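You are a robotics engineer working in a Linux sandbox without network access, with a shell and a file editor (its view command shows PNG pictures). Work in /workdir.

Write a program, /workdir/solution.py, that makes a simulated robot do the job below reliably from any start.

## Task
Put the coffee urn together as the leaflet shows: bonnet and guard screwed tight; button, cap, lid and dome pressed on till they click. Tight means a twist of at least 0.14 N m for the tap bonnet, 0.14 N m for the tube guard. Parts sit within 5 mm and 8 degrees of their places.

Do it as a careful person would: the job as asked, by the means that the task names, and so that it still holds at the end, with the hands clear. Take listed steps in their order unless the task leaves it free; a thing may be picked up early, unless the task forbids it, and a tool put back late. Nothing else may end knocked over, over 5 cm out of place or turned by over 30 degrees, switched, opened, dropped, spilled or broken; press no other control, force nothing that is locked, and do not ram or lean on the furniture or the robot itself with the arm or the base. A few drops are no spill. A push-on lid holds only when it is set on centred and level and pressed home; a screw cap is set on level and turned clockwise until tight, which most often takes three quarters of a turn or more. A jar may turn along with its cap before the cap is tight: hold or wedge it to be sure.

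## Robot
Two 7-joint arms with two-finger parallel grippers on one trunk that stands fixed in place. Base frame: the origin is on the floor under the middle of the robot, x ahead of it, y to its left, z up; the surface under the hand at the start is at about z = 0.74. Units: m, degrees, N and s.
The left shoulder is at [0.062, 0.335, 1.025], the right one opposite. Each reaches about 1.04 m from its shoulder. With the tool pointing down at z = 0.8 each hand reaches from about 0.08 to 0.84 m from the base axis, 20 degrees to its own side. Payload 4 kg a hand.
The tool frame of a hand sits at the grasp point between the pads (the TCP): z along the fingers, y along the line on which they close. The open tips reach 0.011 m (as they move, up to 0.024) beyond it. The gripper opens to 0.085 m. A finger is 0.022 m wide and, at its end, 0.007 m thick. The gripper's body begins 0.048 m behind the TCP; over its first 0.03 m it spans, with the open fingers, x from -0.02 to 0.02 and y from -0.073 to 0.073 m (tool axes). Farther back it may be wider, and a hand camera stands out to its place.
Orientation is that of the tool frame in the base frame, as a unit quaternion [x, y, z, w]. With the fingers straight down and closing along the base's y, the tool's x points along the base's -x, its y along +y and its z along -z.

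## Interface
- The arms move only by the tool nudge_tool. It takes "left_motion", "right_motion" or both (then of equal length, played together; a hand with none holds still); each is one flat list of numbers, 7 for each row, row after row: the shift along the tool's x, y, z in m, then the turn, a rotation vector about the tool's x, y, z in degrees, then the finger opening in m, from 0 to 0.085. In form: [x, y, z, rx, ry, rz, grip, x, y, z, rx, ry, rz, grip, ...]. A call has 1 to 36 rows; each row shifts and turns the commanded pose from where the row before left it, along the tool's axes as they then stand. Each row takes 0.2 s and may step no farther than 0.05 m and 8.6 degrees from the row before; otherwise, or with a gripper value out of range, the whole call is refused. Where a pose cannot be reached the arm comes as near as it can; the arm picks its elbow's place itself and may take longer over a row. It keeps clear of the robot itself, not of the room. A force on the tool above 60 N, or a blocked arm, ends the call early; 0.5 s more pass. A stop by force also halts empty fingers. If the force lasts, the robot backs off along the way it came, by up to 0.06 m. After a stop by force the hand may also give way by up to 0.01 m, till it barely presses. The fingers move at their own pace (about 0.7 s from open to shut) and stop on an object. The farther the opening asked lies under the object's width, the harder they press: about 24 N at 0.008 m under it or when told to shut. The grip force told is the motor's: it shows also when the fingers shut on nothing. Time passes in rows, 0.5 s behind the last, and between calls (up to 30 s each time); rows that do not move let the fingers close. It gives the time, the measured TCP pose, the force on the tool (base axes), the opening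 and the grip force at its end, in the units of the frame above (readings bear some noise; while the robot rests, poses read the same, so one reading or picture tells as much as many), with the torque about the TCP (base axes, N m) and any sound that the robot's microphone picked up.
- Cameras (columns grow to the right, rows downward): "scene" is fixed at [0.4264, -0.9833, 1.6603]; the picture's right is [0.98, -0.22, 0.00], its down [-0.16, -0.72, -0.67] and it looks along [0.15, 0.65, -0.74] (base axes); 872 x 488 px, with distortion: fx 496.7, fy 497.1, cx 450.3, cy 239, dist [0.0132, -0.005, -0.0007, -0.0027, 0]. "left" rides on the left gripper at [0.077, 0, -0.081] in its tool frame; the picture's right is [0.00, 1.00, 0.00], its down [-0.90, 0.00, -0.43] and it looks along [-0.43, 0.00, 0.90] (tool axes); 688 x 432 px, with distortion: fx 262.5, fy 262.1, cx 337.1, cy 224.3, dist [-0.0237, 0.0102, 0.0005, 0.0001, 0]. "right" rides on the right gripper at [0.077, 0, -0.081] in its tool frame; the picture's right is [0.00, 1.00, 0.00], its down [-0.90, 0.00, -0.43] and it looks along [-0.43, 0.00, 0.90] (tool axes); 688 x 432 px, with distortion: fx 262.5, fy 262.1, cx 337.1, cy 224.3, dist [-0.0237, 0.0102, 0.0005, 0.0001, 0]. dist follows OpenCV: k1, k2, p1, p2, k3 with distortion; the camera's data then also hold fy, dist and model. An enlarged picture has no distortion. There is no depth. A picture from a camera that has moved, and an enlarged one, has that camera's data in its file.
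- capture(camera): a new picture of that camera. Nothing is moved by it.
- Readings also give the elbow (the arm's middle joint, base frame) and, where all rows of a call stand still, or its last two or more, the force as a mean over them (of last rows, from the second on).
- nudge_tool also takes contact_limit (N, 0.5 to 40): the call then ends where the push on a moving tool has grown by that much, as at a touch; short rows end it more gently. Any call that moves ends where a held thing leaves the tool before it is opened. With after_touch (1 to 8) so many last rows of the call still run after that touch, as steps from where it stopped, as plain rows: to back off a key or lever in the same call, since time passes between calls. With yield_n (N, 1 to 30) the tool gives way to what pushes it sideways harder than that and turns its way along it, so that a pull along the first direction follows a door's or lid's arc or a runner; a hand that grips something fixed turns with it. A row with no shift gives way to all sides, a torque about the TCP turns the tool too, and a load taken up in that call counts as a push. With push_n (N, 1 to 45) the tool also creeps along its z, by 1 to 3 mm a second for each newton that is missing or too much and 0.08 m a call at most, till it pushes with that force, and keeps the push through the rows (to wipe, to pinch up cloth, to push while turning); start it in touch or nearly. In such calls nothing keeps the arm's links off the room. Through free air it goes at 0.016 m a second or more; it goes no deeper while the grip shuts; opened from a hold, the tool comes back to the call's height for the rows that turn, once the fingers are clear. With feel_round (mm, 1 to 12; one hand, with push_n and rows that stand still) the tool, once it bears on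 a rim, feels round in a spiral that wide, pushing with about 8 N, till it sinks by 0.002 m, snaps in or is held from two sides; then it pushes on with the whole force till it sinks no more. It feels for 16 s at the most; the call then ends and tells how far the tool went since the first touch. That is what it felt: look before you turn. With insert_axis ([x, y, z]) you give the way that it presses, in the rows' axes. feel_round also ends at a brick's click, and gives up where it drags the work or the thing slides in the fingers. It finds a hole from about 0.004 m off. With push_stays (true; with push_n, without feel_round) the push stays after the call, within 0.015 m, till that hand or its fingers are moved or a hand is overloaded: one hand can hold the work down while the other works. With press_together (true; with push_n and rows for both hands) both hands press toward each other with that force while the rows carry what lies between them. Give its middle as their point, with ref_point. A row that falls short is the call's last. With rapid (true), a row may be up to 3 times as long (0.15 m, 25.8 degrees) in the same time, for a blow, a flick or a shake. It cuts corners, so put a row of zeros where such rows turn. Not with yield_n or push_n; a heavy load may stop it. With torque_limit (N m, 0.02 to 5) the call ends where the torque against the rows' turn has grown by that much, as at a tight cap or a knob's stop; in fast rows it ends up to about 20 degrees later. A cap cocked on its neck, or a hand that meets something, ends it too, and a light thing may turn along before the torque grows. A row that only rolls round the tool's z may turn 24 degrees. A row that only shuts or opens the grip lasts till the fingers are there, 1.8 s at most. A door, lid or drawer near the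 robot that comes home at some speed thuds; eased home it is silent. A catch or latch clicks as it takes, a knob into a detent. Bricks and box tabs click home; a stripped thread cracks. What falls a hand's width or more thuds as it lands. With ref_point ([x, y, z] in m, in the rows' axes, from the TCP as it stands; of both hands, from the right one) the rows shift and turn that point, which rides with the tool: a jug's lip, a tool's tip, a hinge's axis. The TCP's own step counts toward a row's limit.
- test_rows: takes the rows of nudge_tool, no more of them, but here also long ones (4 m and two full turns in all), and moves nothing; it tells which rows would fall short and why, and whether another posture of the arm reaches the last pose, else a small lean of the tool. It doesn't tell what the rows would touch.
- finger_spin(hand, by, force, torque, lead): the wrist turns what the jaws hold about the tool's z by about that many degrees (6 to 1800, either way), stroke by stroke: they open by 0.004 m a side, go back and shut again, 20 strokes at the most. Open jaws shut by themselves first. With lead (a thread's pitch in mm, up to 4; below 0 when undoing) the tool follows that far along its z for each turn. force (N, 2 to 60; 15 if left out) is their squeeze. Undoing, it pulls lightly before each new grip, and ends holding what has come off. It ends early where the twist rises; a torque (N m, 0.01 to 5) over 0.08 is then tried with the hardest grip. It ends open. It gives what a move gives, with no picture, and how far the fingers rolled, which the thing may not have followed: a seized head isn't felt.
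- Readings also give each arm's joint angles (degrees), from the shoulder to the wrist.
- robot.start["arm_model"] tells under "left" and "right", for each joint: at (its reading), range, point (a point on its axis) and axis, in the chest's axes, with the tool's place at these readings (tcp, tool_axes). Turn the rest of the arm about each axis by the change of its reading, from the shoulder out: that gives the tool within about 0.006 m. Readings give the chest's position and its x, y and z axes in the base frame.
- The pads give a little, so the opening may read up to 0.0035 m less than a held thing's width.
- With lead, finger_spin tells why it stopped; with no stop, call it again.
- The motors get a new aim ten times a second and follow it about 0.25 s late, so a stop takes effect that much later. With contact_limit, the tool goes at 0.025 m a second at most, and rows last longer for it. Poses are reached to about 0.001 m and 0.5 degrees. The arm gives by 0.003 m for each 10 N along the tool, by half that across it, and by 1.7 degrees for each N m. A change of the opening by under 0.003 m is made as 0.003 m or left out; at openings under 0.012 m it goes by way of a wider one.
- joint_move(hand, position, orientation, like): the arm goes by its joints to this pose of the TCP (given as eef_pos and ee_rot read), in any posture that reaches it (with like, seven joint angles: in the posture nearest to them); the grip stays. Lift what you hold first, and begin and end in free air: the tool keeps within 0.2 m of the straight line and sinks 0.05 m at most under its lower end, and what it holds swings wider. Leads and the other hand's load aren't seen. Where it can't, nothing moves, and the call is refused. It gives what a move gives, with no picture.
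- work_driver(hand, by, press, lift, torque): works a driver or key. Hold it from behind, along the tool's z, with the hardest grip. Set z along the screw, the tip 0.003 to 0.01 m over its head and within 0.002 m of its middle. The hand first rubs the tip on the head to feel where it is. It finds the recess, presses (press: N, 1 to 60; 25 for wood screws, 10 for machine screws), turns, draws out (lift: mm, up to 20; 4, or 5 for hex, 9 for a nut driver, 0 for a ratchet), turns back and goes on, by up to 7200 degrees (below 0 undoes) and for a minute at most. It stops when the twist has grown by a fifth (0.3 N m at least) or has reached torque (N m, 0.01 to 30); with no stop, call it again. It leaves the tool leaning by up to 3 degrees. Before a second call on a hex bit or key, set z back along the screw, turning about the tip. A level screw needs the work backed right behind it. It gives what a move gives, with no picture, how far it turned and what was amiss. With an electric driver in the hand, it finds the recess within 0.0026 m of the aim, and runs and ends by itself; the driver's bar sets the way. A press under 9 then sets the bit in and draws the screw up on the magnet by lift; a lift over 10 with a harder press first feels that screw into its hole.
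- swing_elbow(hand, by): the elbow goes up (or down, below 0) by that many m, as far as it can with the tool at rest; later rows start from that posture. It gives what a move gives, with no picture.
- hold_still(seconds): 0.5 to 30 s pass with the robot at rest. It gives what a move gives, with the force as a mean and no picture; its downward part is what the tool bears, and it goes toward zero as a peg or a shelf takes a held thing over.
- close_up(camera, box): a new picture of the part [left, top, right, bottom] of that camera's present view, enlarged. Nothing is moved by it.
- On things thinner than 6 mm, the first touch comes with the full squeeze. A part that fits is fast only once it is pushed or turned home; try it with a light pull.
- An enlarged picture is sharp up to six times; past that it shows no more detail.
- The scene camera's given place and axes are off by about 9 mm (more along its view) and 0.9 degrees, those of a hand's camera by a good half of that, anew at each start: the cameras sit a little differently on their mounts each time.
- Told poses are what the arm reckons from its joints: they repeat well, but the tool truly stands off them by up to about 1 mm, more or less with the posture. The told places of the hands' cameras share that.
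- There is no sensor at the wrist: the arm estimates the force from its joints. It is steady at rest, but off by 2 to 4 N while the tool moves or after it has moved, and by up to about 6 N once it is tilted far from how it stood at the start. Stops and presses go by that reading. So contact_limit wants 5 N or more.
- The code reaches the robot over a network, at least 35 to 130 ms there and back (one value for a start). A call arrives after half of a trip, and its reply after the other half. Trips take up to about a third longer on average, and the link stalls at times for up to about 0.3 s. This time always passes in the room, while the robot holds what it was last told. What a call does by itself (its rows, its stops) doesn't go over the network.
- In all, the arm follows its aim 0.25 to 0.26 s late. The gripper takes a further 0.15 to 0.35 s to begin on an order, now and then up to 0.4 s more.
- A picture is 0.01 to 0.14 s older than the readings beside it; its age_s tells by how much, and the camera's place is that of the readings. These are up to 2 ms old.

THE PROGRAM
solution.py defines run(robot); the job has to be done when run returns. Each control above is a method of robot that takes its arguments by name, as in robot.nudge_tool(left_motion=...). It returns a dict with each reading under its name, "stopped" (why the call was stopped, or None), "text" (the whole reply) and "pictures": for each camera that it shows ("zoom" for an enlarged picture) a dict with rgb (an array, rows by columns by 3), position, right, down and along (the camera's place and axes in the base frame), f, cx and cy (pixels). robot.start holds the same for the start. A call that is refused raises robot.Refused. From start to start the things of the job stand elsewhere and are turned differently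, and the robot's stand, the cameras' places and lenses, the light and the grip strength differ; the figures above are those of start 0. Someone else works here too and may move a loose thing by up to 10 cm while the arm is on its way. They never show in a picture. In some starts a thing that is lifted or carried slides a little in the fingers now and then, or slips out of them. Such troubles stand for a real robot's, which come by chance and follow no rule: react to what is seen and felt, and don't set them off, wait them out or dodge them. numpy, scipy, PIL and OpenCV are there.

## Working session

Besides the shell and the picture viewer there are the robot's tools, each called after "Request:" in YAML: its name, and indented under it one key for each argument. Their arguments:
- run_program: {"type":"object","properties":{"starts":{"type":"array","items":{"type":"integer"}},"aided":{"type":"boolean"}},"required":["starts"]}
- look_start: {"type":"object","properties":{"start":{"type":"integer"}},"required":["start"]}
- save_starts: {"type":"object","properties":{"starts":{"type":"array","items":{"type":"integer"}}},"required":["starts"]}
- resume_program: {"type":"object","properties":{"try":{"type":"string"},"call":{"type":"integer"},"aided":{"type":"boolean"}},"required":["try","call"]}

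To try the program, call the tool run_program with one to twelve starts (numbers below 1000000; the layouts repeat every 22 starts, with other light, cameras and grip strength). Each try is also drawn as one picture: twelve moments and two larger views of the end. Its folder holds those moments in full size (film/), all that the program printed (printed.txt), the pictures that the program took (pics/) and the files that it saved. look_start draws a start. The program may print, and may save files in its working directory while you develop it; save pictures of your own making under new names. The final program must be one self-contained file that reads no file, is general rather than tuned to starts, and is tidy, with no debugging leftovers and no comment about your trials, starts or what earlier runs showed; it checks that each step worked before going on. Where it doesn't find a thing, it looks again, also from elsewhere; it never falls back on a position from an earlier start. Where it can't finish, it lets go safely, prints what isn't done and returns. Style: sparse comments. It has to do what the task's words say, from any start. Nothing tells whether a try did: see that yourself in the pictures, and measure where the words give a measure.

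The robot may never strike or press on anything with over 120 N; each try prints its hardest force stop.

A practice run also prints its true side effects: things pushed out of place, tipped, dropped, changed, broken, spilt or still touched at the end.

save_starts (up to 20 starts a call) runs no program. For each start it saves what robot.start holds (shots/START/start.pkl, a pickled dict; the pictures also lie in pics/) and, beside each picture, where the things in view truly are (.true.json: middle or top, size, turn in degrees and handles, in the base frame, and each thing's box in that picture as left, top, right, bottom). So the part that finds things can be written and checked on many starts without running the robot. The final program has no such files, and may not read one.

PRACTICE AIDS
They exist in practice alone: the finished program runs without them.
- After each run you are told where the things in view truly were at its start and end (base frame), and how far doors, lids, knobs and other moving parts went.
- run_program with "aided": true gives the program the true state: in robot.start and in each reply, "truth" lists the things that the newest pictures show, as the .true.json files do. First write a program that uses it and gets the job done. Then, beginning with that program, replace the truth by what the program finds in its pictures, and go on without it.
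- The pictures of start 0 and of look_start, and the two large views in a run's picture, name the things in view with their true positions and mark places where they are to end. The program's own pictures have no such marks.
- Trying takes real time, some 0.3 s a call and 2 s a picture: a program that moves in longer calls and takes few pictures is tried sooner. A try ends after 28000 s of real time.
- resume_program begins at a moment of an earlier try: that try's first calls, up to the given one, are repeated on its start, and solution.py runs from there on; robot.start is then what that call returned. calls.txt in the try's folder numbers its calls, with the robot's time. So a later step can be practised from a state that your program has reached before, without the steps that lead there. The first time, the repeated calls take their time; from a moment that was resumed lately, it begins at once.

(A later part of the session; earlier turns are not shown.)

```bash
cd /workdir && wc -l src/*.py && cat src/f_job.py
```

```text
  283 src/a_geometry.py
   86 src/b_parts.py
  403 src/c_vision.py
  167 src/d_arm.py
  279 src/e_plan.py
  473 src/f_job.py
 1691 total
# ---------------------------------------------------------------- the job

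LOOKOUTS = {'left': [(0.50, 0.08, 1.06, -90, 0), (0.62, 0.02, 1.08, -30, 28), (0.66, 0.25, 1.08, -10, 28),
                     (0.50, 0.25, 1.06, 90, 0)],
            'right': [(0.50, -0.55, 1.06, -90, 0), (0.66, -0.50, 1.08, 0, 28), (0.66, -0.20, 1.08, 15, 28),
                      (0.50, -0.28, 1.06, 90, 0)]}
THREAD_PITCH, THREAD_LENGTH = 1.5 * MM, 3 * 360


class Job(Bench):
    urn_lost, least_stroke = False, 60

    # ------------------------------------------------------------ moving

    def drive(self, arm, goal):
        arm.untangle()
        arm.reaim()
        for waypoint in self.route(arm, goal):
            for stage in between(arm.aim, waypoint, 0.4, 50):
                arrived = arm.go(stage, 0.025 if arm.load else 0.04) and norm(stage[:3] - arm.position) < 0.012
                self.check_grip(arm)
                arm.lift_elbow()
                arm.reaim()
                if not arrived:
                    raise Setback(f'the {arm.side} hand was held up on its way')

    def travel(self, arm, goal):
        other = self.arms[arm is self.arms[0]]
        if norm(other.position - other.park[:3]) > 0.02:
            self.drive(other, other.park)
        self.drive(arm, goal)

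    def go_look(self, arm, things, pose):
        """Brings the camera, from near this pose, to where it sees the things."""
        back, side, up = grid([0, 0.015, 0.03, 0.05, 0.08, 0.11], [0, -0.03, 0.03], [0, 0.02, 0.05]).T
        shifts = np.outer(side, heading(pose[3] + 90)) - np.outer(back, heading(pose[3])) + np.outer(up, UP)
        poses = pose + np.c_[shifts, np.zeros((len(shifts), 2))]
        self.travel(arm, self.viewpoint(arm, things, poses, 4 * norm(shifts) + 2 * np.abs(side)))

    @staticmethod
    def check_grip(arm):
        if arm.load and not arm.holding:
            arm.part.lose(arm.carried().centre, fallen=True)
            arm.load = None
            arm.grip(arm.part.width + 0.010)
            raise Setback(f'the {arm.part.name} slipped out of the fingers')

    # ------------------------------------------------------------ finding

    def look_round(self, vary=True):
        views = [arm.photograph() for arm in self.arms]
        for arm in self.arms:
            for pose in LOOKOUTS[arm.side]:
                with suppress(Setback):
                    self.travel(arm, pose + vary * self.random.uniform(-1, 1, 5) * [0.04, 0.04, 0, 20, 0])
                    views.append(arm.photograph())
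        return views

    def spot_urn(self, views):
        foot = find_urn(views, self.area, 'steel' if len(self.stack('well')) > 3 else 'black')
        self.set_urn(foot, tap_bearing(views, foot, {site: self.stack(site)[-1] for site in ('socket', 'tap')}))
        self.urn_lost = False

    def spot(self, part, views, area, slack=0.0015):
        """Takes the part to be where the views show it best, if they do."""
        part.base, known = None, [*self.solids(part, self.holder), self.leaflet]
        top = self.area + [0, -0.05, 0.012, -0.012]
        guesses = scan(views, part, np.clip(area, top[[0, 0, 2, 2]], top[[1, 1, 3, 3]]), slack, known)
        if guesses and guesses[0][0] > 0.035 * 0.8 ** len(part.missed_at[1:]):
            part.base, part.axis = guesses[0][1].base, guesses[0][1].axis
            if not part.stands and not part.lies:
                self.holder = Thing(HOLDER, np.r_[part.base[:2], TABLE])
        return part.base is not None

    def mask(self, views):
        large = [thing for thing in self.solids() if thing.shape.radius > 0.05]
        for view, thing in product(views, filter(None, [*large, self.leaflet])):
            view.cover(thing.hull())

    def survey(self):
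        views = self.look_round(vary=self.foot is not None)
        self.area, self.leaflet = find_table(views), None
        self.spot_urn(views)
        self.mask(views)
        self.leaflet = find_leaflet(views, self.area)
        parts = {part.name: part for part in self.parts}
        for names, slack in ((('spreader', 'lid', 'basket', 'button', 'dome', 'cap'), 0.007),
                             (('sleeve', 'bonnet', 'sight tube', 'stem', 'guard', 'plunger'), 0.0015)):
            self.mask(views)
            for part in map(parts.get, names):
                self.spot(part, views, self.area, slack)
            calibrate(self.arms, views, [part for part in self.parts if part.base is not None and part.lean < 45])

    def look_near(self, place):
        arm, target = min(self.arms, key=lambda arm: norm(place - arm.shoulder)), np.r_[place[:2], TABLE]
        views, azimuth = [], bearing(place - arm.shoulder)
        for twist in (-70, 0, 70):
            poses = grid([0], [0], [0], azimuth + twist + np.array([0, -20, 20]), [10, 25, 40])
            poses[:, :3] = target - frames(poses) @ (arm.lens['position'] + 0.36 * unit(np.array([-0.2, 0, 1])))
            with suppress(Setback):
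                self.travel(arm, self.viewpoint(arm, [Thing(HOLDER, target)], poses, np.abs(poses[:, 4] - 20) / 100))
                views.append(arm.photograph())
        return views

    def search(self, part):
        """Looks for a part on its site or round it, where it was last seen, and then all over the table."""
        site = self.site(part.site)
        if part.missed_at and norm((part.missed_at[-1] - site)[:2]) < 0.03:
            arm = min(self.arms, key=lambda arm: norm(arm.position - site))
            seen = self.inspect(arm, part, np.arange(part.seat, part.meet + GAP, 0.004), 0.55)
            if seen and seen.base[2] > part.seat - 0.0025:
                part.fitted, part.fallen = part.finish == 'set' and seen.base[2] < part.seat + 0.005, False
                part.base, part.axis = np.r_[site[:2], part.seat] if part.fitted else seen.base, UP
                return
        near = [np.repeat(part.missed_at[-1][:2], 2) + [-0.16, 0.16] * 2] if len(part.missed_at) % 2 else []
        for area in [*near, self.area]:
            views = self.look_round() if area is self.area else self.look_near(part.missed_at[-1])
            self.mask(views)
            for part.fallen in sorted({part.fallen, True}) if views else ():
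                if self.spot(part, views, area):
                    return
        raise Setback(f'the {part.name} is not to be seen')

    def locate(self, arm, part):
        """Measures the place of a loose part from close by."""
        reach = 0.011 + part.shape.radius / 3
        view, others = arm.photograph([part], reach + 0.01), self.solids(part)
        spot = np.r_[part.centre[:2], part.base[2] - part.shape.rest(part.lean)]
        freedom, fits = play(0.005, 0.0008, 0.004 / part.extent), []
        for lean in part.likely_leans:
            yaws = np.arange(0, 360, 0.13 / part.extent) if 45 < lean < 135 else [0]
            fits.append(best_fit(view, [resting(part.shape, spot, yaw, lean) for yaw in yaws], freedom, others, reach))
        seen, quality = max(fits, key=lambda result: support(view, *result, others))
        if quality < 0.3:
            part.lose(part.centre)
            raise Setback(f'the {part.name} is not where it was')
        part.base, part.axis = np.r_[seen.base[:2], spot[2] + part.shape.rest(seen.lean)], seen.axis

    def sight(self, arm, site):
        """Measures where a site of the urn is."""
        stack, load = self.stack(site), [arm.carried()] if arm.load else []
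        view = arm.photograph(stack, 0.015)
        moved, quality = fit(view, stack, play(0.004, 0.0015), self.solids(*stack) + load, 0.012)
        if quality < 0.25:
            self.urn_lost = True
            raise Setback('the urn is not where it was')
        place = moved[0].base
        yaw = self.yaw + wrap(bearing(place - self.foot) - self.yaw) if SITES[site] else self.yaw
        self.set_urn(place - heading(yaw) * SITES[site], yaw)

    def measure_load(self, arm):
        """Measures how the load sits between the pads, where it may have slid or pivoted."""
        (x, y, z), held, others = arm.axes.T, arm.carried(), self.solids()
        freedom = [np.r_[x * 1.5 * MM, 0, 0, 0], np.r_[y * 0.8 * MM, 0, 0, 0], np.r_[z * MM, 0, 0, 0],
                   np.r_[0, 0, 0, y * 0.04], np.r_[0, 0, 0, x * 0.006]]
        view, pivot = arm.photograph([held], 0.012), arm.position + z * (FINGERTIP - 0.008)
        sways = (0, -0.02, 0.02, -0.04, 0.04) if held.shape.height > 0.06 else (0,)
        seen, quality = best_fit(view, [held.turned(pivot, y * sway) for sway in sways], freedom, others, 0.004, pivot)
        pitches = np.arange(-0.5, 0.51, 0.05) if quality < 0.45 else [0]
        guesses = [held.turned(pivot, y * pitch, -UP * slide * MM) for pitch, slide in grid(pitches, range(-2, 9, 2))]
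        slid, better = best_fit(view, guesses, freedom, others, 0.006, pivot)
        if support(view, slid, better - 0.06, others) > support(view, seen, quality, others):
            seen, quality = slid, better
        if quality < 0.25:
            raise Setback(f'the {arm.part.name} has shifted in the fingers')
        arm.hold(seen)

    def inspect(self, arm, part, heights, need=0.3):
        """Looks at the part's site, from up to three sides, for the part near one of these heights."""
        berths, pose = [self.berth(part, height) for height in heights], shifted(arm.pose, UP * 0.005)
        for twist in (0, 50, -50):
            with suppress(Setback):
                self.go_look(arm, berths[:1], pose + [0, 0, 0.02 * abs(twist) / 50, twist, 0])
                view = arm.photograph(berths, 0.015)
                seen, quality = best_fit(view, berths, play(0.002, 0.002), self.solids(part), 0.005)
                if quality > need and norm((seen.base - berths[0].base)[:2]) < 0.005:
                    return seen
        return None

    # ------------------------------------------------------------ handling

    def pick(self, part):
        """Takes the part up; returns the arm, and the place and pose where it is to go next."""
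        for _ in range(4):
            arm, pose, place, aim = self.plan(part)
            arm.opening, before = part.width + 0.012, part.copy()
            self.go_look(arm, [part], shifted(pose, UP * self.hover_height(part, pose)))
            self.locate(arm, part)
            if norm(part.base - before.base) < 0.008 and part.axis @ before.axis > 0.97:
                pose[3] += wrap(bearing(part.axis) - bearing(before.axis)) * part.lies
                pose = part.gripping(part, pose)
                height = self.hover_height(part, pose)
                if np.isfinite(self.descents(arm, pose[None], height, arm.opening, without=part)[0]):
                    break
        else:
            raise Setback(f'no grip on the {part.name} is free')
        self.seize(arm, part, pose, height)
        self.take_up(arm, part, height)
        arm.load.base[1] = arm.load.axis[1] = 0
        return arm, place, aim

    def seize(self, arm, part, pose, height, squarely=True):
        opening = arm.opening
        self.travel(arm, shifted(pose, UP * height))
        arm.settle(shifted(pose, UP * height), 0.6 * MM)
        if not arm.sink(height, 0.005):
            arm.rise(pose[2] + height - arm.position[2])
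            raise Setback(f'the fingers met something above the {part.name}')
        arm.settle(pose, 0.8 * MM)
        arm.grip((part.width - 0.009) * squarely)
        if not arm.holding or squarely and abs(arm.width - part.width) > 0.005:
            arm.grip(opening)
            arm.rise(height)
            raise Setback(f'the fingers missed the {part.name}')

    def take_up(self, arm, part, height):
        arm.hold(part)
        arm.part, part.base, part.fallen, part.missed_at = part, None, False, []
        arm.rise(height)
        self.check_grip(arm)

    def make_room(self, wanted):
        """Moves a part that is hard to get at, or else the tallest one beside it, out into the open."""
        nook = wanted.centre
        near = [part for part in self.parts if part.base is not None and not part.fitted
                and (part.stands or part.lies) and norm(part.centre - nook) < 0.17]
        for part in sorted(near, key=lambda part: (part is not wanted, -part.centre[2])):
            if grasp := self.odd_grasp(part):
                break
        else:
            wanted.lose(nook)
            raise Setback(f'no hand can get at the {wanted.name}')
        (arm, pose, arm.opening), before = grasp, part.centre
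        height = self.hover_height(part, pose)
        self.go_look(arm, [part], shifted(pose, UP * height))
        self.locate(arm, part)
        pose = shifted(pose, (part.centre - before) * [1, 1, 0])
        goals = np.array([swung(pose, part.centre, (spot - part.centre) * [1, 1, 0], degrees)
                          for spot in self.free_spots(part) if norm(spot - nook) > 0.14 - 0.08 * (part is wanted)
                          for degrees in range(-90, 91, 30)]).reshape(-1, 5)
        costs = self.descents(arm, goals, height, arm.opening, without=part)
        if norm(part.centre - before) > 0.008 or not np.isfinite(costs).any():
            raise Setback(f'the {part.name} cannot be moved as planned')
        self.seize(arm, part, pose, height, squarely=False)
        self.take_up(arm, part, height)
        self.travel(arm, shifted(goals[costs.argmin()], UP * 0.03))
        self.touch_down(arm, arm.carried(goals[costs.argmin()]))
        part.fallen = True

    def haul_urn(self):
        """Drags the urn by its tap to where the hands have room for screwing."""
        self.least_stroke = 1
        pull, swing = self.handier_place()
        options = [(*option, arm) for arm in self.arms
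                   for option in self.grasps(arm, TAP_GRIP, self.mounts['tap']).values()]
        if not options:
            raise Setback('the tap is out of reach')
        _, pose, arm = min(options, key=lambda option: option[0])
        arm.opening = TAP_GRIP.width + 0.012
        self.go_look(arm, self.stack('tap'), shifted(pose, UP * 0.045))
        self.sight(arm, 'tap')
        self.seize(arm, TAP_GRIP, TAP_GRIP.gripping(self.mounts['tap'], pose), 0.04)
        arm.follow(np.array([swung(arm.aim, self.foot, pull * share, swing * share) for share in np.arange(25) / 24]))
        arm.grip(TAP_GRIP.width + 0.012)
        arm.rise(0.045)
        self.set_urn(self.foot + pull, self.yaw + swing)
        self.urn_lost = True

    def let_go(self, arm):
        part, held = arm.part, arm.carried()
        arm.grip(arm.width + 0.0105)
        arm.load = None
        tips = arm.position[2] - FINGERTIP
        arm.rise(max(self.hover_height(held, arm.pose), part.fitted * (part.clear + 0.02 - tips)))

    def touch_down(self, arm, place):
        """Lowers the load the last three centimetres to its place on the table."""
        arm.sink(0.024, 0.005)
        arm.sink(0.015, 0.0015)
        arm.rise(1.2 * MM)
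        self.check_grip(arm)
        arm.part.base, arm.part.axis = np.r_[arm.carried().base[:2], place.base[2]], place.axis
        self.let_go(arm)

    def set_down(self, arm, place, aim):
        """Puts the load on the table."""
        self.travel(arm, shifted(arm.placing(place, aim[3])[0], UP * 0.035))
        with suppress(Setback):
            self.measure_load(arm)
        arm.settle(shifted(arm.placing(place, aim[3])[0], UP * 0.03), MM)
        self.touch_down(arm, place)

    def insert(self, arm, part, yaw):
        """Lowers the load into its fitting, feeling round for the way in where it meets a rim."""
        for radius, slide in np.array([(0.7, 0), (1.3, 2), (2, 4), (3, 4)]) * MM:
            over = self.approach(arm, yaw)
            self.go_look(arm, self.stack(part.site), over)
            self.measure_load(arm)
            self.sight(arm, part.site)
            over = self.approach(arm, over[3])
            self.travel(arm, over)
            yaw, height, bottom = over[3], part.clear + GAP, self.lowest(arm, part, over[3])
            offsets = [np.zeros(3)] * 2 + list(heading(yaw + np.array([0, 180, 60, 240, 120, 300])) * radius)
            while offsets:
                arm.settle(shifted(arm.placing(self.berth(part, height), yaw)[0], offsets[0]))
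                early = height > part.meet + 2 * GAP
                goal = part.meet + GAP if early else bottom - GAP * (bottom == part.seat)
                free = arm.sink(height - goal, 0.004 if early else 0.0015)
                self.check_grip(arm)
                height = arm.carried().base[2]
                if height < min(part.entered + slide, part.meet - 1.5 * MM):
                    return
                if not free:
                    offsets.pop(0)
                    height += GAP
                    arm.rise(GAP)
            arm.rise(over[2] - arm.position[2], 0.005)
        raise Setback(f'the {part.name} does not go in')

    def press(self, arm, part):
        """Presses till it clicks; out on the pipe also inward, or the urn would tip."""
        inward = -heading(self.yaw) * 0.7 * max(SITES[part.site] - 0.06, 0) / (part.seat - TABLE)
        while not arm.clicked:
            if arm.force[2] > 42 or arm.carried().base[2] < part.seat - 0.005:
                raise Setback(f'the {part.name} does not click')
            arm.go(shifted(arm.aim, (inward - UP) * 1.2 * MM))

    def twist(self, arm, part, start, end, tilt):
        """Swings the open fingers to one yaw, grips, and turns to the other; tells how far it got."""
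        poses = self.sweep(part, arm.aim[3], start, tilt)
        arm.follow(poses[1:])
        arm.settle(poses[-1], MM)
        arm.grip(part.width - 0.009)
        if not arm.holding:
            raise Setback(f'the fingers missed the {part.name}')
        poses = self.sweep(part, start, end, tilt)[1:]
        poses[:, 2] -= THREAD_PITCH * (start - poses[:, 3]) / 360 + 0.7 * MM
        arm.follow(poses, torque_limit=0.4)
        arm.grip(part.width + 0.010)
        return start - arm.aim[3]

    def tighten(self, part):
        """Runs the part down its thread in long strokes, and makes it tight in short ones.

        Fingers that slip on a tight part drag the urn, least of all when they close across the pipe.
        """
        arm, start, end, tilt = self.stroke(part)
        arm.opening = part.width + 0.012
        self.go_look(arm, self.stack(part.site), shifted(self.sweep(part, start, end, tilt)[0], UP * 0.04))
        self.sight(arm, part.site)
        above = shifted(self.sweep(part, start, end, tilt)[0], UP * 0.03)
        self.travel(arm, above)
        arm.settle(above)
        try:
            if not arm.sink(0.03, 0.005):
                raise Setback(f'the fingers met something above the {part.name}')
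            stalls = 0
            while part.thread > 35 and stalls < 3:
                gain = self.twist(arm, part, start, max(end, start - part.thread + 30), tilt)
                part.thread, stalls = part.thread - gain, (stalls + 1) * (gain < 25)
                part.base[2] = part.seat + THREAD_PITCH * part.thread / 360
            yaws = np.linspace(start - 15, end + 15, 40)
            across = yaws[np.abs(heading(yaws) @ heading(self.yaw)).argmax()]
            for _ in range(4):
                self.twist(arm, part, across + 15, across - 15, tilt)
        finally:
            arm.grip(part.width + 0.010)
            arm.rise(above[2] - arm.position[2])
        self.go_look(arm, self.stack(part.site), arm.pose)
        self.sight(arm, part.site)
        seen = self.inspect(arm, part, [part.seat])
        if seen is None or seen.base[2] > part.seat + 0.0045:
            part.thread = 360
            raise Setback(f'the {part.name} is not seen to be screwed down')
        part.base[2] = part.seat

    def attach(self, arm, part, yaw):
        """Fits the load, lets it go and looks whether it sits."""
        arm.clicked = False
        self.insert(arm, part, yaw)
        if part.finish == 'press':
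            self.press(arm, part)
        height = arm.carried().base[2] if part.finish == 'screw' else part.seat
        part.base, part.axis, part.fitted, part.thread = self.site(part.site, height), UP, True, THREAD_LENGTH
        self.let_go(arm)
        seen = self.inspect(arm, part, [height])
        if seen is None:
            part.lose(part.centre, fallen=True)
            raise Setback(f'the {part.name} is not to be seen in its place')
        if seen.base[2] > height + 0.005:
            part.base, part.fitted = seen.base, False
            raise Setback(f'the {part.name} sits too high')

    def lift_clear(self, part):
        """Draws a hand, and any load, up out of the part's site."""
        for arm in self.arms:
            low = arm.carried().base if arm.load else arm.position + arm.axes[:, 2] * FINGERTIP - UP * part.hold
            if norm((low - self.site(part.site))[:2]) < 0.015:
                arm.rise(max(0, part.clear + 0.015 - low[2]), 0.005)

    def advance(self, part):
        """Takes the next step that the part needs."""
        arm = next((arm for arm in self.arms if arm.load), None)
        if self.urn_lost:
            self.spot_urn(self.look_round())
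        elif arm and (arm.part is not part or part.stands and part.setbacks % 2 == 0):
            self.set_down(arm, *self.lay_by(arm))
        elif arm:
            self.attach(arm, part, arm.pose[3])
        elif part.base is None:
            self.search(part)
        elif len(self.stack('tap')) == 1 and self.leeway() < self.least_stroke:
            self.haul_urn()
        elif not part.fitted:
            try:
                arm, place, aim = self.pick(part)
            except Cramped:
                return self.make_room(part)
            if place:
                self.set_down(arm, place, aim)
            else:
                self.attach(arm, part, aim[3])
        else:
            if part.finish == 'screw':
                self.tighten(part)
            part.done = True

    def install(self, part):
        for _ in range(30):
            try:
                self.advance(part)
            except Setback as setback:
                print(f'Trying again: {setback}.')
                part.setbacks += 1
                self.lift_clear(part)
            if part.done:
                return
            if part.setbacks > 11:
                break
        raise Setback(f'the {part.name} could not be fitted')

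    def prepare(self):
        for _ in range(3):
            try:
                return self.survey()
            except Setback as setback:
                print(f'Looking again: {setback}.')
        raise Setback('the things on the table could not be made out')

    def withdraw(self):
        for arm in self.arms:
            if arm.load:
                with suppress(Setback):
                    self.set_down(arm, *self.lay_by(arm))
            if arm.load:
                arm.sink(0.4, 0.005)
                self.let_go(arm)
        for arm in self.arms:
            with suppress(Setback):
                self.drive(arm, arm.park)


def run(robot):
    job = Job(robot)
    try:
        job.prepare()
        for part in job.parts:
            job.install(part)
    except (Setback, robot.Refused) as setback:
        print(f'Stopping: {setback}.')
    job.withdraw()
    undone = [part.name for part in job.parts if not part.done]
    print(f'Not done: {", ".join(undone)}.' if undone else 'The urn is together.')
```

```bash
cd /workdir && cat src/e_plan.py
```

```text
# ---------------------------------------------------------------- planning

class Bench:
    """What is known of the table and the things on it, and the moves that this leaves open."""

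    def __init__(self, robot):
        self.arms, self.parts = [Arm(robot, 'left'), Arm(robot, 'right')], parts_list()
        self.area = np.array([0.3, 1.0, -0.7, 0.48])
        self.foot = self.yaw = self.leaflet = self.holder = None
        self.mounts, self.trim = {name: Thing(shape, UP * TABLE) for name, shape in MOUNTS.items()}, []
        self.random = np.random.default_rng(1)

    def site(self, name, height=TABLE):
        return np.r_[(self.foot + heading(self.yaw) * SITES[name])[:2], height]

    def berth(self, part, height):
        return Thing(part.shape, self.site(part.site, height))

    def set_urn(self, foot, yaw):
        self.foot, self.yaw = np.r_[foot[:2], TABLE], yaw
        ahead = heading(yaw)
        self.mounts = {name: Thing(shape, self.site(name)) for name, shape in MOUNTS.items()}
        self.trim = [Thing(PIPE, self.foot + ahead * 0.07 + UP * 0.087, ahead),
                     *(Thing(HANDLE, self.foot + heading(yaw + side) * 0.08) for side in (-90, 90))]
        for part in self.parts:
            if part.fitted:
                part.base, part.axis = self.site(part.site, part.base[2]), UP

    def stack(self, site):
        return [self.mounts[site]] + [part for part in self.parts if part.fitted and part.site == site]

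    def solids(self, *without):
        things = [*self.mounts.values(), *self.trim] if self.foot is not None else []
        things += [self.holder] * (self.holder is not None) + [part for part in self.parts if part.base is not None]
        return [thing for thing in things if not any(thing is other for other in without)]

    def inset(self, points):
        """How far inside the table's edges each point lies."""
        x, y = points[..., 0], points[..., 1]
        return np.minimum.reduce([x - self.area[0], self.area[1] - x, y - self.area[2], self.area[3] - y])

    def clearance(self, arm, poses, opening, load=None, without=None, caution=1.0):
        """For each pose, the gap that the hand and its load keep to everything else."""
        own = hand_points(round(float(opening), 3))
        margin = np.interp(-own[:, 2], [0, 0.06, 0.17], [0, 0.005, 0.015]) * caution
        if load:
            skin = load.base + load.shape.surface(200)[0] @ axes_along(load.axis).T
            own, margin = np.vstack([own, skin]), np.r_[margin, np.zeros(len(skin))]
        points = (np.float32(poses[:, None, :3]) + np.float32(own) @ np.float32(frames(poses)).mT).reshape(-1, 3)
        x, y, z = points.T.copy()
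        gaps = np.minimum.reduce([0.6 * (z - TABLE), self.area[1] - x, self.area[3] - y])
        other = self.arms[arm is self.arms[0]]
        for thing in filter(None, [*self.solids(without), self.leaflet,
                                   Thing(PARKED_HAND, other.park[:3] - UP * 0.03)]):
            (cx, cy, cz), reach = thing.centre.tolist(), float(thing.extent) + 0.04
            near = np.flatnonzero((np.abs(x - cx) < reach) & (np.abs(y - cy) < reach) & (z < cz + reach))
            gaps[near] = np.minimum(gaps[near], thing.distance(points[near]))
        return np.minimum((gaps.reshape(len(poses), len(own)) - margin).min(1), 0.04)

    def headroom(self, arm, poses):
        """The clearance in transit, which also keeps a load over the table and off the open urn."""
        gaps = self.clearance(arm, poses, max(arm.opening, arm.width), arm.load)
        if arm.load:
            centres = poses[:, :3] + frames(poses) @ arm.load.centre
            gaps = np.minimum(gaps, self.inset(centres) + 0.02)
            if arm.part.site != 'well':
                gaps = np.minimum(gaps, norm((centres - self.foot)[:, :2]) - 0.07)
        return gaps

    def route(self, arm, goal):
        """Waypoints to the goal: the shortest free way through a random map of poses."""
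        ends = np.array([arm.pose, goal])
        room, strain = self.headroom(arm, ends), max(1, arm.strain(ends).max() + 0.1)

        def free(poses):
            away = norm(poses[:, None, :3] - ends[:, :3])
            need = np.minimum((room - 0.0015 - 0.2 * np.abs(room) + 0.2 * np.maximum(away - 0.02, 0)).min(1), 0.023)
            return (arm.strain(poses) < strain) & (self.headroom(arm, poses) > need)

        if free(between(*ends, 0.012, 5)).all():
            return [goal]
        for count in (200, 600):
            nodes = ends[0] + self.random.uniform(0, 1, (count, 1)) * (ends[1] - ends[0])
            nodes += self.random.normal(0, 1, nodes.shape) * [0.09, 0.09, 0, 30, 12] * (count / 200) ** 0.4
            nodes[:, 2] = self.random.uniform(TABLE + 0.1, TABLE + 0.42, count)
            nodes = np.vstack([*(shifted(ends, UP * h) for h in (0.03, 0.06, 0.1, 0.16, 0.24)), nodes])
            nodes = np.vstack([ends, nodes[(np.abs(nodes[:, 4]) < 60) & free(nodes)]])
            apart = nodes[:, None] - nodes
            lengths, checked = np.hypot(norm(apart[..., :3]), norm(apart[..., 3:]) / 250) + 0.02, set()
            for _ in range(count * 2):
                total, before = dijkstra(lengths, indices=1, return_predecessors=True)
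                if np.isinf(total[0]):
                    break
                path = [0]
                while path[-1] != 1:
                    path.append(before[path[-1]])
                for a, b in set(zip(path, path[1:])) - checked:
                    if not free(between(nodes[a], nodes[b], 0.012, 5)).all():
                        lengths[a, b] = lengths[b, a] = 0
                        break
                    checked.add((a, b))
                else:
                    return nodes[path[1:]]
        raise Setback(f'the {arm.side} hand finds no free way')

    def descents(self, arm, poses, rise, opening, **options):
        """The cost of coming down on each pose from this far above; infinite where that fails."""
        rise = np.broadcast_to(rise, len(poses))[:, None] * [0, 0, 1, 0, 0]
        strain = np.maximum(arm.strain(poses), arm.strain(poses + rise))
        gaps = np.where((strain < 1) & (poses[:, 4] > -52) & (poses[:, 4] < 64), 0.04, 0)
        for share in (0, 0.3, 0.65, 1):
            ok = gaps > 1.2 * MM
            gaps[ok] = np.minimum(gaps[ok], self.clearance(arm, (poses + rise * share)[ok], opening, **options))
        twist = poses[:, 3] - bearing(poses[:, :3] - arm.shoulder)
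        cost = (np.where(poses[:, 4] > 0, poses[:, 4] / 35, poses[:, 4] / 25) ** 2 + (twist / 170) ** 2
                + 1.5 * np.maximum(strain, 0) ** 2 + 2 * np.exp(-gaps / 0.004)
                + (np.maximum(-arm.sign * poses[:, 1] - 0.05, 0) / 0.12) ** 2)
        return np.where(gaps > 1.2 * MM, cost, np.inf)

    def grasps(self, arm, part, thing, rise=None):
        """For each pitch of the part in the hand, the best (cost, pose) to grip it in the thing's place."""
        poses = grid([0], [0], [0], arm.bearings(thing), np.arange(-50, 61, 10))
        pitches = wrap(poses[:, 4] + 90 * np.round(stance(thing, poses[:, 3]) / 90))
        poses = part.gripping(thing, poses)
        rise = self.hover_height(thing, poses) if rise is None else rise
        costs = self.descents(arm, poses, rise, part.width + 0.012, without=part) + 3 * (np.abs(pitches) > 90)
        costs += self.random.uniform(0, 0.4 * max(part.setbacks - 1, 0), len(costs))  # vary what keeps failing
        order = np.argsort(-costs)
        return {int(pitches[i]): (costs[i], poses[i]) for i in order if np.isfinite(costs[i])}

    def odd_grasp(self, part):
        """The best (arm, pose, opening) to grip the part at any angle and place, with thin margins; or None."""
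        best = np.inf, None
        for arm, spare in product(self.arms, (0.010, 0.018)):
            yaws, tilts, shares = self.random.uniform([-150, -50, 0.15], [150, 60, 0.85], (1200, 3)).T
            poses = np.c_[np.zeros((len(yaws), 3)), bearing(part.centre - arm.shoulder) + yaws, tilts]
            poses = pinching(part.base + np.outer(shares, part.axis) * part.shape.height, poses)
            costs = self.descents(arm, poses, self.hover_height(part, poses), part.width + spare, caution=0.35)
            costs += 2 * np.abs(shares - 0.5) + np.abs(frames(poses)[..., 1] @ part.axis)
            best = min(best, (costs.min(), (arm, poses[costs.argmin()], part.width + spare)), key=lambda o: o[0])
        return best[1]

    @staticmethod
    def hover_height(thing, poses):
        tips = poses[..., 2] - FINGERTIP * np.cos(np.radians(poses[..., 4]))
        return np.maximum(thing.hull()[:, 2].max() + 0.025 - tips, 0.04)

    def free_spots(self, part):
        """Places on the table, handy for the arms, with room for the part."""
        cells = grid(np.arange(*self.area[:2], 0.02), np.arange(*self.area[2:], 0.02), [TABLE + 0.01])
        room = self.inset(cells) - 0.02
        for thing in self.solids(part):
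            room = np.minimum(room, norm((cells - thing.centre)[:, :2]) - thing.shape.radius
                              - thing.lies * thing.shape.height / 2)
        room = np.minimum(room, self.leaflet.distance(cells)) - max(part.shape.radius, part.shape.height / 3)
        spans = np.array([norm((cells - arm.shoulder)[:, :2]) for arm in self.arms])
        merit = np.minimum(room, 0.06) * 4 - np.abs(spans - 0.48).min(0) - 0.2 * spans.max(0)
        merit[room < 0.015] = -np.inf
        found = []
        while len(found) < 5 and np.isfinite(merit.max()):
            found.append(cells[merit.argmax()] - UP * 0.01)
            merit[norm(cells - found[-1]) < 0.1] = -np.inf
        return found

    def rests(self, part, lying):
        """Ways for the part to stand, or also to lie, at the free spots."""
        poses = [(0, 0)] * part.stands + [(yaw, part.lying) for yaw in range(0, 360, 45) if lying and part.lying]
        return [resting(part.shape, spot, *pose) for spot in self.free_spots(part) for pose in poses]

    def plan(self, part):
        """The first carry of the cheapest way to the urn: arm, grip pose, the place to set down and its pose."""
        places = [part, self.berth(part, part.release)]
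        rises = [None, part.clear + 0.015 - part.release]
        options = []
        for relay in (False, True):
            places += self.rests(part, part.lean > 45) if relay else []
            options += [{(arm, pitch): option for arm in self.arms
                         for pitch, option in self.grasps(arm, part, place, (rises + [None])[min(i, 2)]).items()}
                        for i, place in enumerate(places) if i >= len(options)]
            costs, carries = np.zeros((len(places),) * 2), {}
            for (i, here), (j, there) in product(enumerate(options), repeat=2):
                common = [key for key in here if key in there]
                if common and i != j:
                    key = carries[i, j] = min(common, key=lambda k: here[k][0] + there[k][0])
                    costs[i, j] = 2 + here[key][0] + there[key][0] * (1.5 + there[key][0] if j == 1 else 1)
            total, before = dijkstra(costs.T, indices=1, return_predecessors=True)
            if total[0] < (np.inf if relay else 6):
                stop, key = before[0], carries[0, before[0]]
                return key[0], options[0][key][1], places[stop] if stop > 1 else None, options[stop][key][1]
        raise Cramped(f'no hand can bring the {part.name} to the urn')

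    def lay_by(self, arm):
        """The easiest place on the table for the load as it is held, and the pose for it."""
        options = []
        for place in self.rests(arm.part, True):
            poses = arm.placing(place, arm.bearings(place))
            costs = self.descents(arm, poses, 0.04, arm.part.width + 0.010) + 3 * place.lies
            options.append((costs.min(), place, poses[costs.argmin()]))
        cost, place, pose = min(options, key=lambda option: option[0], default=(np.inf, None, None))
        if np.isinf(cost):
            raise Setback(f'there is no room to put the {arm.part.name} down')
        return place, pose

    def approach(self, arm, yaw):
        """The best pose, near this yaw, for the load to hang over its site."""
        part, twists = arm.part, np.arange(-90, 91, 7.5)
        poses, rise = arm.placing(self.berth(part, part.release), yaw + twists), part.clear + 0.015 - part.release
        costs = self.descents(arm, poses, rise, part.width + 0.010) + np.abs(twists) / 400
        if np.isinf(costs.min()):
            raise Setback(f'the hand has no room to fit the {part.name}')
        return shifted(poses[costs.argmin()], UP * rise)

    def lowest(self, arm, part, yaw):
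        """How low the load can be brought at its site with room left for the hand."""
        for height in np.arange(part.seat, part.release, 0.004):
            pose = arm.placing(self.berth(part, height), yaw)
            if self.clearance(arm, pose, part.width + 0.010)[0] > GAP:
                return height
        return part.release

    def sweep(self, part, start, end, tilt):
        """Poses that grip a part on its thread, from one yaw to another."""
        yaws = np.linspace(start, end, int(abs(end - start) / 7.51) + 2)
        return part.gripping(self.berth(part, part.seat + GAP), grid([0], [0], [0], yaws, [tilt]))

    def stroke(self, part):
        """The arm, first yaw, last yaw and tilt of the best clockwise stroke for screwing a part."""
        best = 0, None
        for arm, tilt in product(self.arms, range(0, 50, 5)):
            azimuth = bearing(self.site(part.site) - arm.shoulder)
            poses = self.sweep(part, azimuth + 142.5, azimuth - 142.5, tilt)
            costs = self.descents(arm, poses, 0.03, part.width + 0.012, without=part)
            for run in np.split(np.arange(len(poses)), np.flatnonzero(np.isinf(costs))):
                run = run[np.isfinite(costs[run])]
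                if len(run) > 26:
                    run = run[np.convolve(costs[run], np.ones(26), 'valid').argmin():][:26]
                merit = len(run) / (1 + costs[run].mean()) if len(run) > 4 else 0
                if merit > best[0]:
                    best = merit, (arm, *poses[run[[0, -1]], 3], tilt)
        if not best[0]:
            raise Setback(f'no hand has room to turn the {part.name}')
        return best[1]

    def leeway(self):
        """The shortest of the strokes that the screwed parts allow."""
        try:
            return min(start - end for _, start, end, _ in (self.stroke(p) for p in self.parts if p.finish == 'screw'))
        except Setback:
            return 0

    def handier_place(self):
        """A small shift and turn of the urn that leaves more room for screwing."""
        foot, yaw, best = self.foot, self.yaw, (self.leeway(), None)
        loose = np.vstack([thing.hull() for thing in self.solids(*self.mounts.values(), *self.trim)])
        for arm, pull, swing in product(self.arms, (0.015, 0.03), (0, -10, 10, -20, 20)):
            pull = unit((arm.shoulder - foot) * [1, 1, 0]) * pull
            self.set_urn(foot + pull, yaw + swing)
            if min(mount.distance(loose).min() for mount in self.mounts.values()) > 0.012:
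                merit = min(self.leeway(), 90) - norm(pull) * 300 - abs(swing) / 2
                best = max(best, (merit, (pull, swing)), key=lambda option: option[0])
        self.set_urn(foot, yaw)
        if best[1] is None:
            raise Setback('there is no handier place for the urn')
        return best[1]

    def viewpoint(self, arm, things, poses, costs):
        """Of the poses, the free one that shows most of the things for its cost."""
        free = (arm.strain(poses) < 1) & (self.headroom(arm, poses) > 0.006)
        best, others = (-np.inf, None), self.solids(*things)
        for index in np.flatnonzero(free)[np.argsort(costs[free])][:40]:
            if 1 - costs[index] > best[0]:
                load = [arm.carried(poses[index])] if arm.load else []
                share = arm.prospect(poses[index]).outline(things, others + load, 3)[2]
                best = max(best, (share - costs[index], poses[index]), key=lambda option: option[0])
        if best[1] is None:
            raise Setback(f'the {arm.side} hand finds no place to look from')
        return best[1]
```

```bash
cd /workdir && cat w/debug.py && cat w/build.py
```

```text
# ================================================================ practice hooks
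import pickle as _pk, time as _time, os as _os, traceback as _tb, resource as _res, json as _json
np.set_printoptions(precision=1, suppress=True, linewidth=200)
_NAMES={'plunger':'tap plunger','bonnet':'tap bonnet','button':'tap button','sight tube':'sight tube','guard':'tube guard','cap':'guard cap','stem':'pump stem','sleeve':'spacer sleeve','basket':'coffee basket','spreader':'spreader plate','lid':'urn lid','dome':'lid dome'}
_S=dict(n=0,truth={},job=None,clock=0,pic=0,part=None,ctx='')
_logf=open('log.txt','w',buffering=1)
def _log(*a): print('%d t%.0f'%(_S['n'],_S['clock']),*a,file=_logf)
_print=print
def print(*a,**k):
    _print(*a,**k)
    if 'file' not in k: _log('PRINT',*a)
def _mm(v): return (np.array(v)-[0,0,TABLE])*1000
_call=Arm.call
class _Robot:
    def __init__(s,robot): s.robot,s.start,s.Refused=robot,robot.start,robot.Refused
    def __getattr__(s,name):
        def f(**kw):
            _S['n']+=1
            try: r=getattr(s.robot,name)(**kw)
            except s.Refused as e: _log('REFUSED',name,str(e)[:200]); raise
            _S['clock']=r.get('clock',_S['clock'])
            for t in r.get('truth') or []:
                o=_S['truth'].get(t['name']); _S['truth'][t['name']]=t
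                if o and (norm(np.array(o['centre'])-t['centre'])>0.004 or abs(o['tilt']-t['tilt'])>3) and not(_S['part'] and _NAMES[_S['part'].name]==t['name'] and _S['part'].base is None): _log('   TRUTH moved',t['name'],_mm(o['centre']),o['yaw'],o['tilt'],'->',_mm(t['centre']),t['yaw'],t['tilt'])
            return r
        return f
def _c(self,control,**kw):
    r=_call(self,control,**kw)
    notes=[l for l in r['text'].split('\n') if l.strip() and not l.startswith(('left_','right_','chest','clock')) and 'joints allow' not in l and control not in('capture','close_up') and 'truth' not in l[:8]]
    m=kw.get(self.side+'_motion'); o={k:v for k,v in kw.items() if not k.endswith('_motion') and k not in('box','camera','hand')}
    if control not in('capture','close_up'):
        _log('    .',self.side[0],control[:5].replace('nudge',''),len(m)//7 if m else '',''.join(k[0]+str(v) for k,v in o.items()),_mm(self.position),self.pose[3:],'F',self.force,'Tz%.2f'%self.torque[2],'T7%+.2f'%(-self.torque@self.axes[:,2]),'w%.1f'%(self.width*1000),('b%.1f'%((self.carried().base[2]-TABLE)*1000) if self.load else ''),('q%d,%d,%d'%tuple(self.joints[:3]) if (m and len(m)>28 and not o) or control!='nudge_tool' else ''),' | '.join(notes)[:260])
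    return r
Arm.call=_c
def _true(name):
    t=_S['truth'].get(_NAMES[name]); return t
def _err(thing,name):
    t=_true(name)
    return 'no truth' if not t else 'err %s tilt %.1f/%s'%((thing.centre-t['centre'])*1000,thing.lean,t['tilt'])
def _uerr(job):
    u=_S['truth'].get('urn body')
    if not u: return ''
    c=np.array(u['centre'])-0.053*heading(u['yaw']-90.); return 'urn err %s %.1f'%((job.foot-c)[:2]*1000,wrap(job.yaw-u['yaw']+90))
_fit=fit
_os.makedirs('fits',exist_ok=True)
def fit(view,things,freedom,others=(),reach=0.0,pivot=None,*a,**k):
    out=_fit(view,things,freedom,others,reach,pivot,*a,**k)
    return out if _S.get('quiet') else _rec(view,things,freedom,others,reach,pivot,out)
_fr=best_fit
def best_fit(view,guesses,freedom,others,reach,pivot=None):
    _S['quiet']=1; r=_fr(view,guesses,freedom,others,reach,pivot); _S['quiet']=0
    _rec(view,[min(guesses,key=lambda g:norm(g.base-r[0].base)+0.02*norm(g.axis-r[0].axis))],freedom,others,reach,pivot,([r[0]],r[1])); return r
def _rec(view,things,freedom,others,reach,pivot,out):
    _S['pic']+=1
    name='fits/%03d_%s_%s'%(_S['pic'],_S['part'].name.split()[-1] if _S['part'] else '',_S['ctx'])
    _log('  fit',name,'q%.2f'%out[1],'shift',(out[0][0].centre-things[0].centre)*1000,'turn %.1f'%np.degrees(np.arccos(np.clip(out[0][0].axis@things[0].axis,-1,1))))
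    im=cv2.cvtColor(view.rgb,4).copy()
    for q in view.project(view.outline(out[0],others,7)[0]): cv2.circle(im,tuple(np.int32(np.clip(q,-999,9999)*16)),16,(255,0,255),-1,16,4)
    cv2.putText(im,name[5:]+' %.2f'%out[1],(4,22),0,0.8,(0,255,255),2); cv2.imwrite(name+'.jpg',im)
    key=lambda t:(t.shape.profile,t.shape.colour,t.base,t.axis)
    _pk.dump(dict(png=cv2.imencode('.png',view.rgb)[1],told=view.told,f=view.f,middle=view.middle,mount=view.arm.mount,p=view.arm.position,R=view.arm.axes,w=view.arm.width,things=[key(t) for t in things],others=[key(t) for t in others],freedom=freedom,reach=reach,pivot=pivot,out=[key(t) for t in out[0]],q=out[1],truth=dict(_S['truth'])),open(name+'.pkl','wb'))
    return out
def _wrap(name,after=None):
    f=getattr(Job,name)
    def g(self,*a,**k):
        _S['job']=self; old=_S['ctx']; _S['ctx']=name
        if name=='install': _S['part']=a[0]
        _log('>',name,*[getattr(x,'name',getattr(x,'side',x if isinstance(x,str) else '')) for x in a]); t0=_time.process_time()
        try:
            r=f(self,*a,**k)
            if after: _log('<',name,after(self,r,*a),'cpu%.1f'%(_time.process_time()-t0))
            return r
        finally: _S['ctx']=old
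    setattr(Job,name,g)
def _state(j):
    d=dict(area=j.area,foot=j.foot,yaw=j.yaw,leaflet=(j.leaflet.foot,bearing(j.leaflet.axes[:,0])),holder=j.holder and j.holder.base,mounts=[a.mount for a in j.arms],parts=[(p.base,p.axis,p.fitted,p.fallen,p.missed_at) for p in j.parts])
    _pk.dump(d,open('state_%d.pkl'%_S['n'],'wb')); return 'STATE %d'%_S['n']
def _sv(j,r): return _state(j)+' '+_uerr(j)+' area %s '%(j.area*1000)+' '.join('%s:%s'%(p.name[:4],'-' if p.base is None or not _true(p.name) else '%.0f'%(1000*norm(p.centre-_true(p.name)['centre']))) for p in j.parts)+' mounts %s'%[np.r_[a.mount[:3]*1000,np.degrees(a.mount[3:])] for a in j.arms]
_G={}; _scan=scan
def scan(*a,**k):
    g=_scan(*a,**k); _G[a[1].name]=g; return g
def _margins(j):
    s=''
    for p in j.parts:
        t=_true(p.name)
        if not t or p.name not in _G: continue
        tc=np.array(t['centre']); g=_G[p.name]
        good=max([x[0] for x in g if norm(x[1].centre-tc)<0.03]+[0]); bad,b=max([(x[0],x[1].centre) for x in g if norm(x[1].centre-tc)>=0.03]+[(0,tc)],key=lambda x:x[0]); e=999 if p.base is None else norm(p.centre-tc)*1000
        n=min(_S['truth'].values(),key=lambda t:norm((np.array(t['centre'])-b)[:2]))
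        if good<0.1 or good<2*bad or e>6: s+=' %s %.0f/%.0f(%s %.0f) e%.0f|'%(p.name[:5],100*good,100*bad,n['name'].split()[-1],1000*norm((np.array(n['centre'])-b)[:2]),e)
    l=_S['truth'].get('leaflet')
    if l: s+=' leaf %s'%np.round((j.leaflet.centre-l['centre'])[:2]*1000)
    return s
def _sv2(j,r): _log('MARGIN',_uerr(j),_margins(j)); return _sv(j,r)
_wrap('survey',_sv2); _wrap('install',lambda j,r,p:_state(j))
_wrap('locate',lambda j,r,arm,p:_err(p,p.name)); _wrap('sight',lambda j,r,*a:_uerr(j)); _wrap('measure_load',lambda j,r,arm,*a:_err(arm.carried(),arm.part.name))
_wrap('plan',lambda j,r,p:'%s %s %s %s'%(r[0].side,r[1][3:],r[2] and _mm(r[2].base),r[3][3:]))
_wrap('search',lambda j,r,p:_err(p,p.name)); _wrap('inspect',lambda j,r,arm,p,h:r and _err(r,p.name))
_ph=Arm.photograph
def _photo(self,things=(),*a):
    v=_ph(self,things,*a)
    if not len(things): _S.setdefault('wide',[]).append(dict(side=self.side,png=cv2.imencode('.png',v.rgb)[1],told=v.told,f=v.f,middle=v.middle,p=self.position,R=self.axes,w=self.width,mount=self.mount,n=_S['n'],ctx=_S['ctx'])); _pk.dump((_S['wide'],_S['truth'] if _S['ctx']=='survey' else _S.get('truth0'),_S['truth']),open('wide.pkl','wb'))
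    if _S['ctx']=='survey': _S['truth0']=dict(_S['truth'])
    return v
Arm.photograph=_photo
for _n in('haul_urn','insert','tighten','set_down','let_go','pick'): _wrap(_n)
_run=run
def run(robot):
    if RESUME:
        def survey(j):
            d=_pk.load(open(RESUME,'rb')); j.area=d['area']; j.leaflet=Leaflet(*d['leaflet']); j.holder=None if d['holder'] is None else Thing(HOLDER,d['holder'])
            for a,m in zip(j.arms,d['mounts']): a.mount,a.calibrated,a.opening=m,True,min(0.085,float(a.width))
            for p,s in zip(j.parts,d['parts']): p.base,p.axis,p.fitted,p.fallen,p.missed_at=s
            j.set_urn(d['foot'],d['yaw']); j.untangled=1; done=[p for p in j.parts if p.fitted]; inst=j.install
            j.install=lambda p: setattr(p,'done',True) if any(p is q for q in done) else inst(p)
        Job.survey=survey
    try: _run(_Robot(robot))
    except BaseException: _log(_tb.format_exc()); raise
    finally: _print('calls %d, robot time %.0f, cpu %.0f, mem %.0f MB'%(_S['n'],_S['clock'],_time.process_time(),_res.getrusage(0).ru_maxrss/1024))
"""build.py [final] | [resume state file]"""
import sys,glob
s=''.join(open(f).read() for f in sorted(glob.glob('/workdir/src/*.py')))
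if sys.argv[1:]!=['final']: s+='\nRESUME=%r\n'%(sys.argv[1] if sys.argv[1:] else None)+open('/workdir/w/debug.py').read()
compile(s,'solution.py','exec'); open('/workdir/solution.py','w').write(s); print(len(s.split('\n')),'lines')
```

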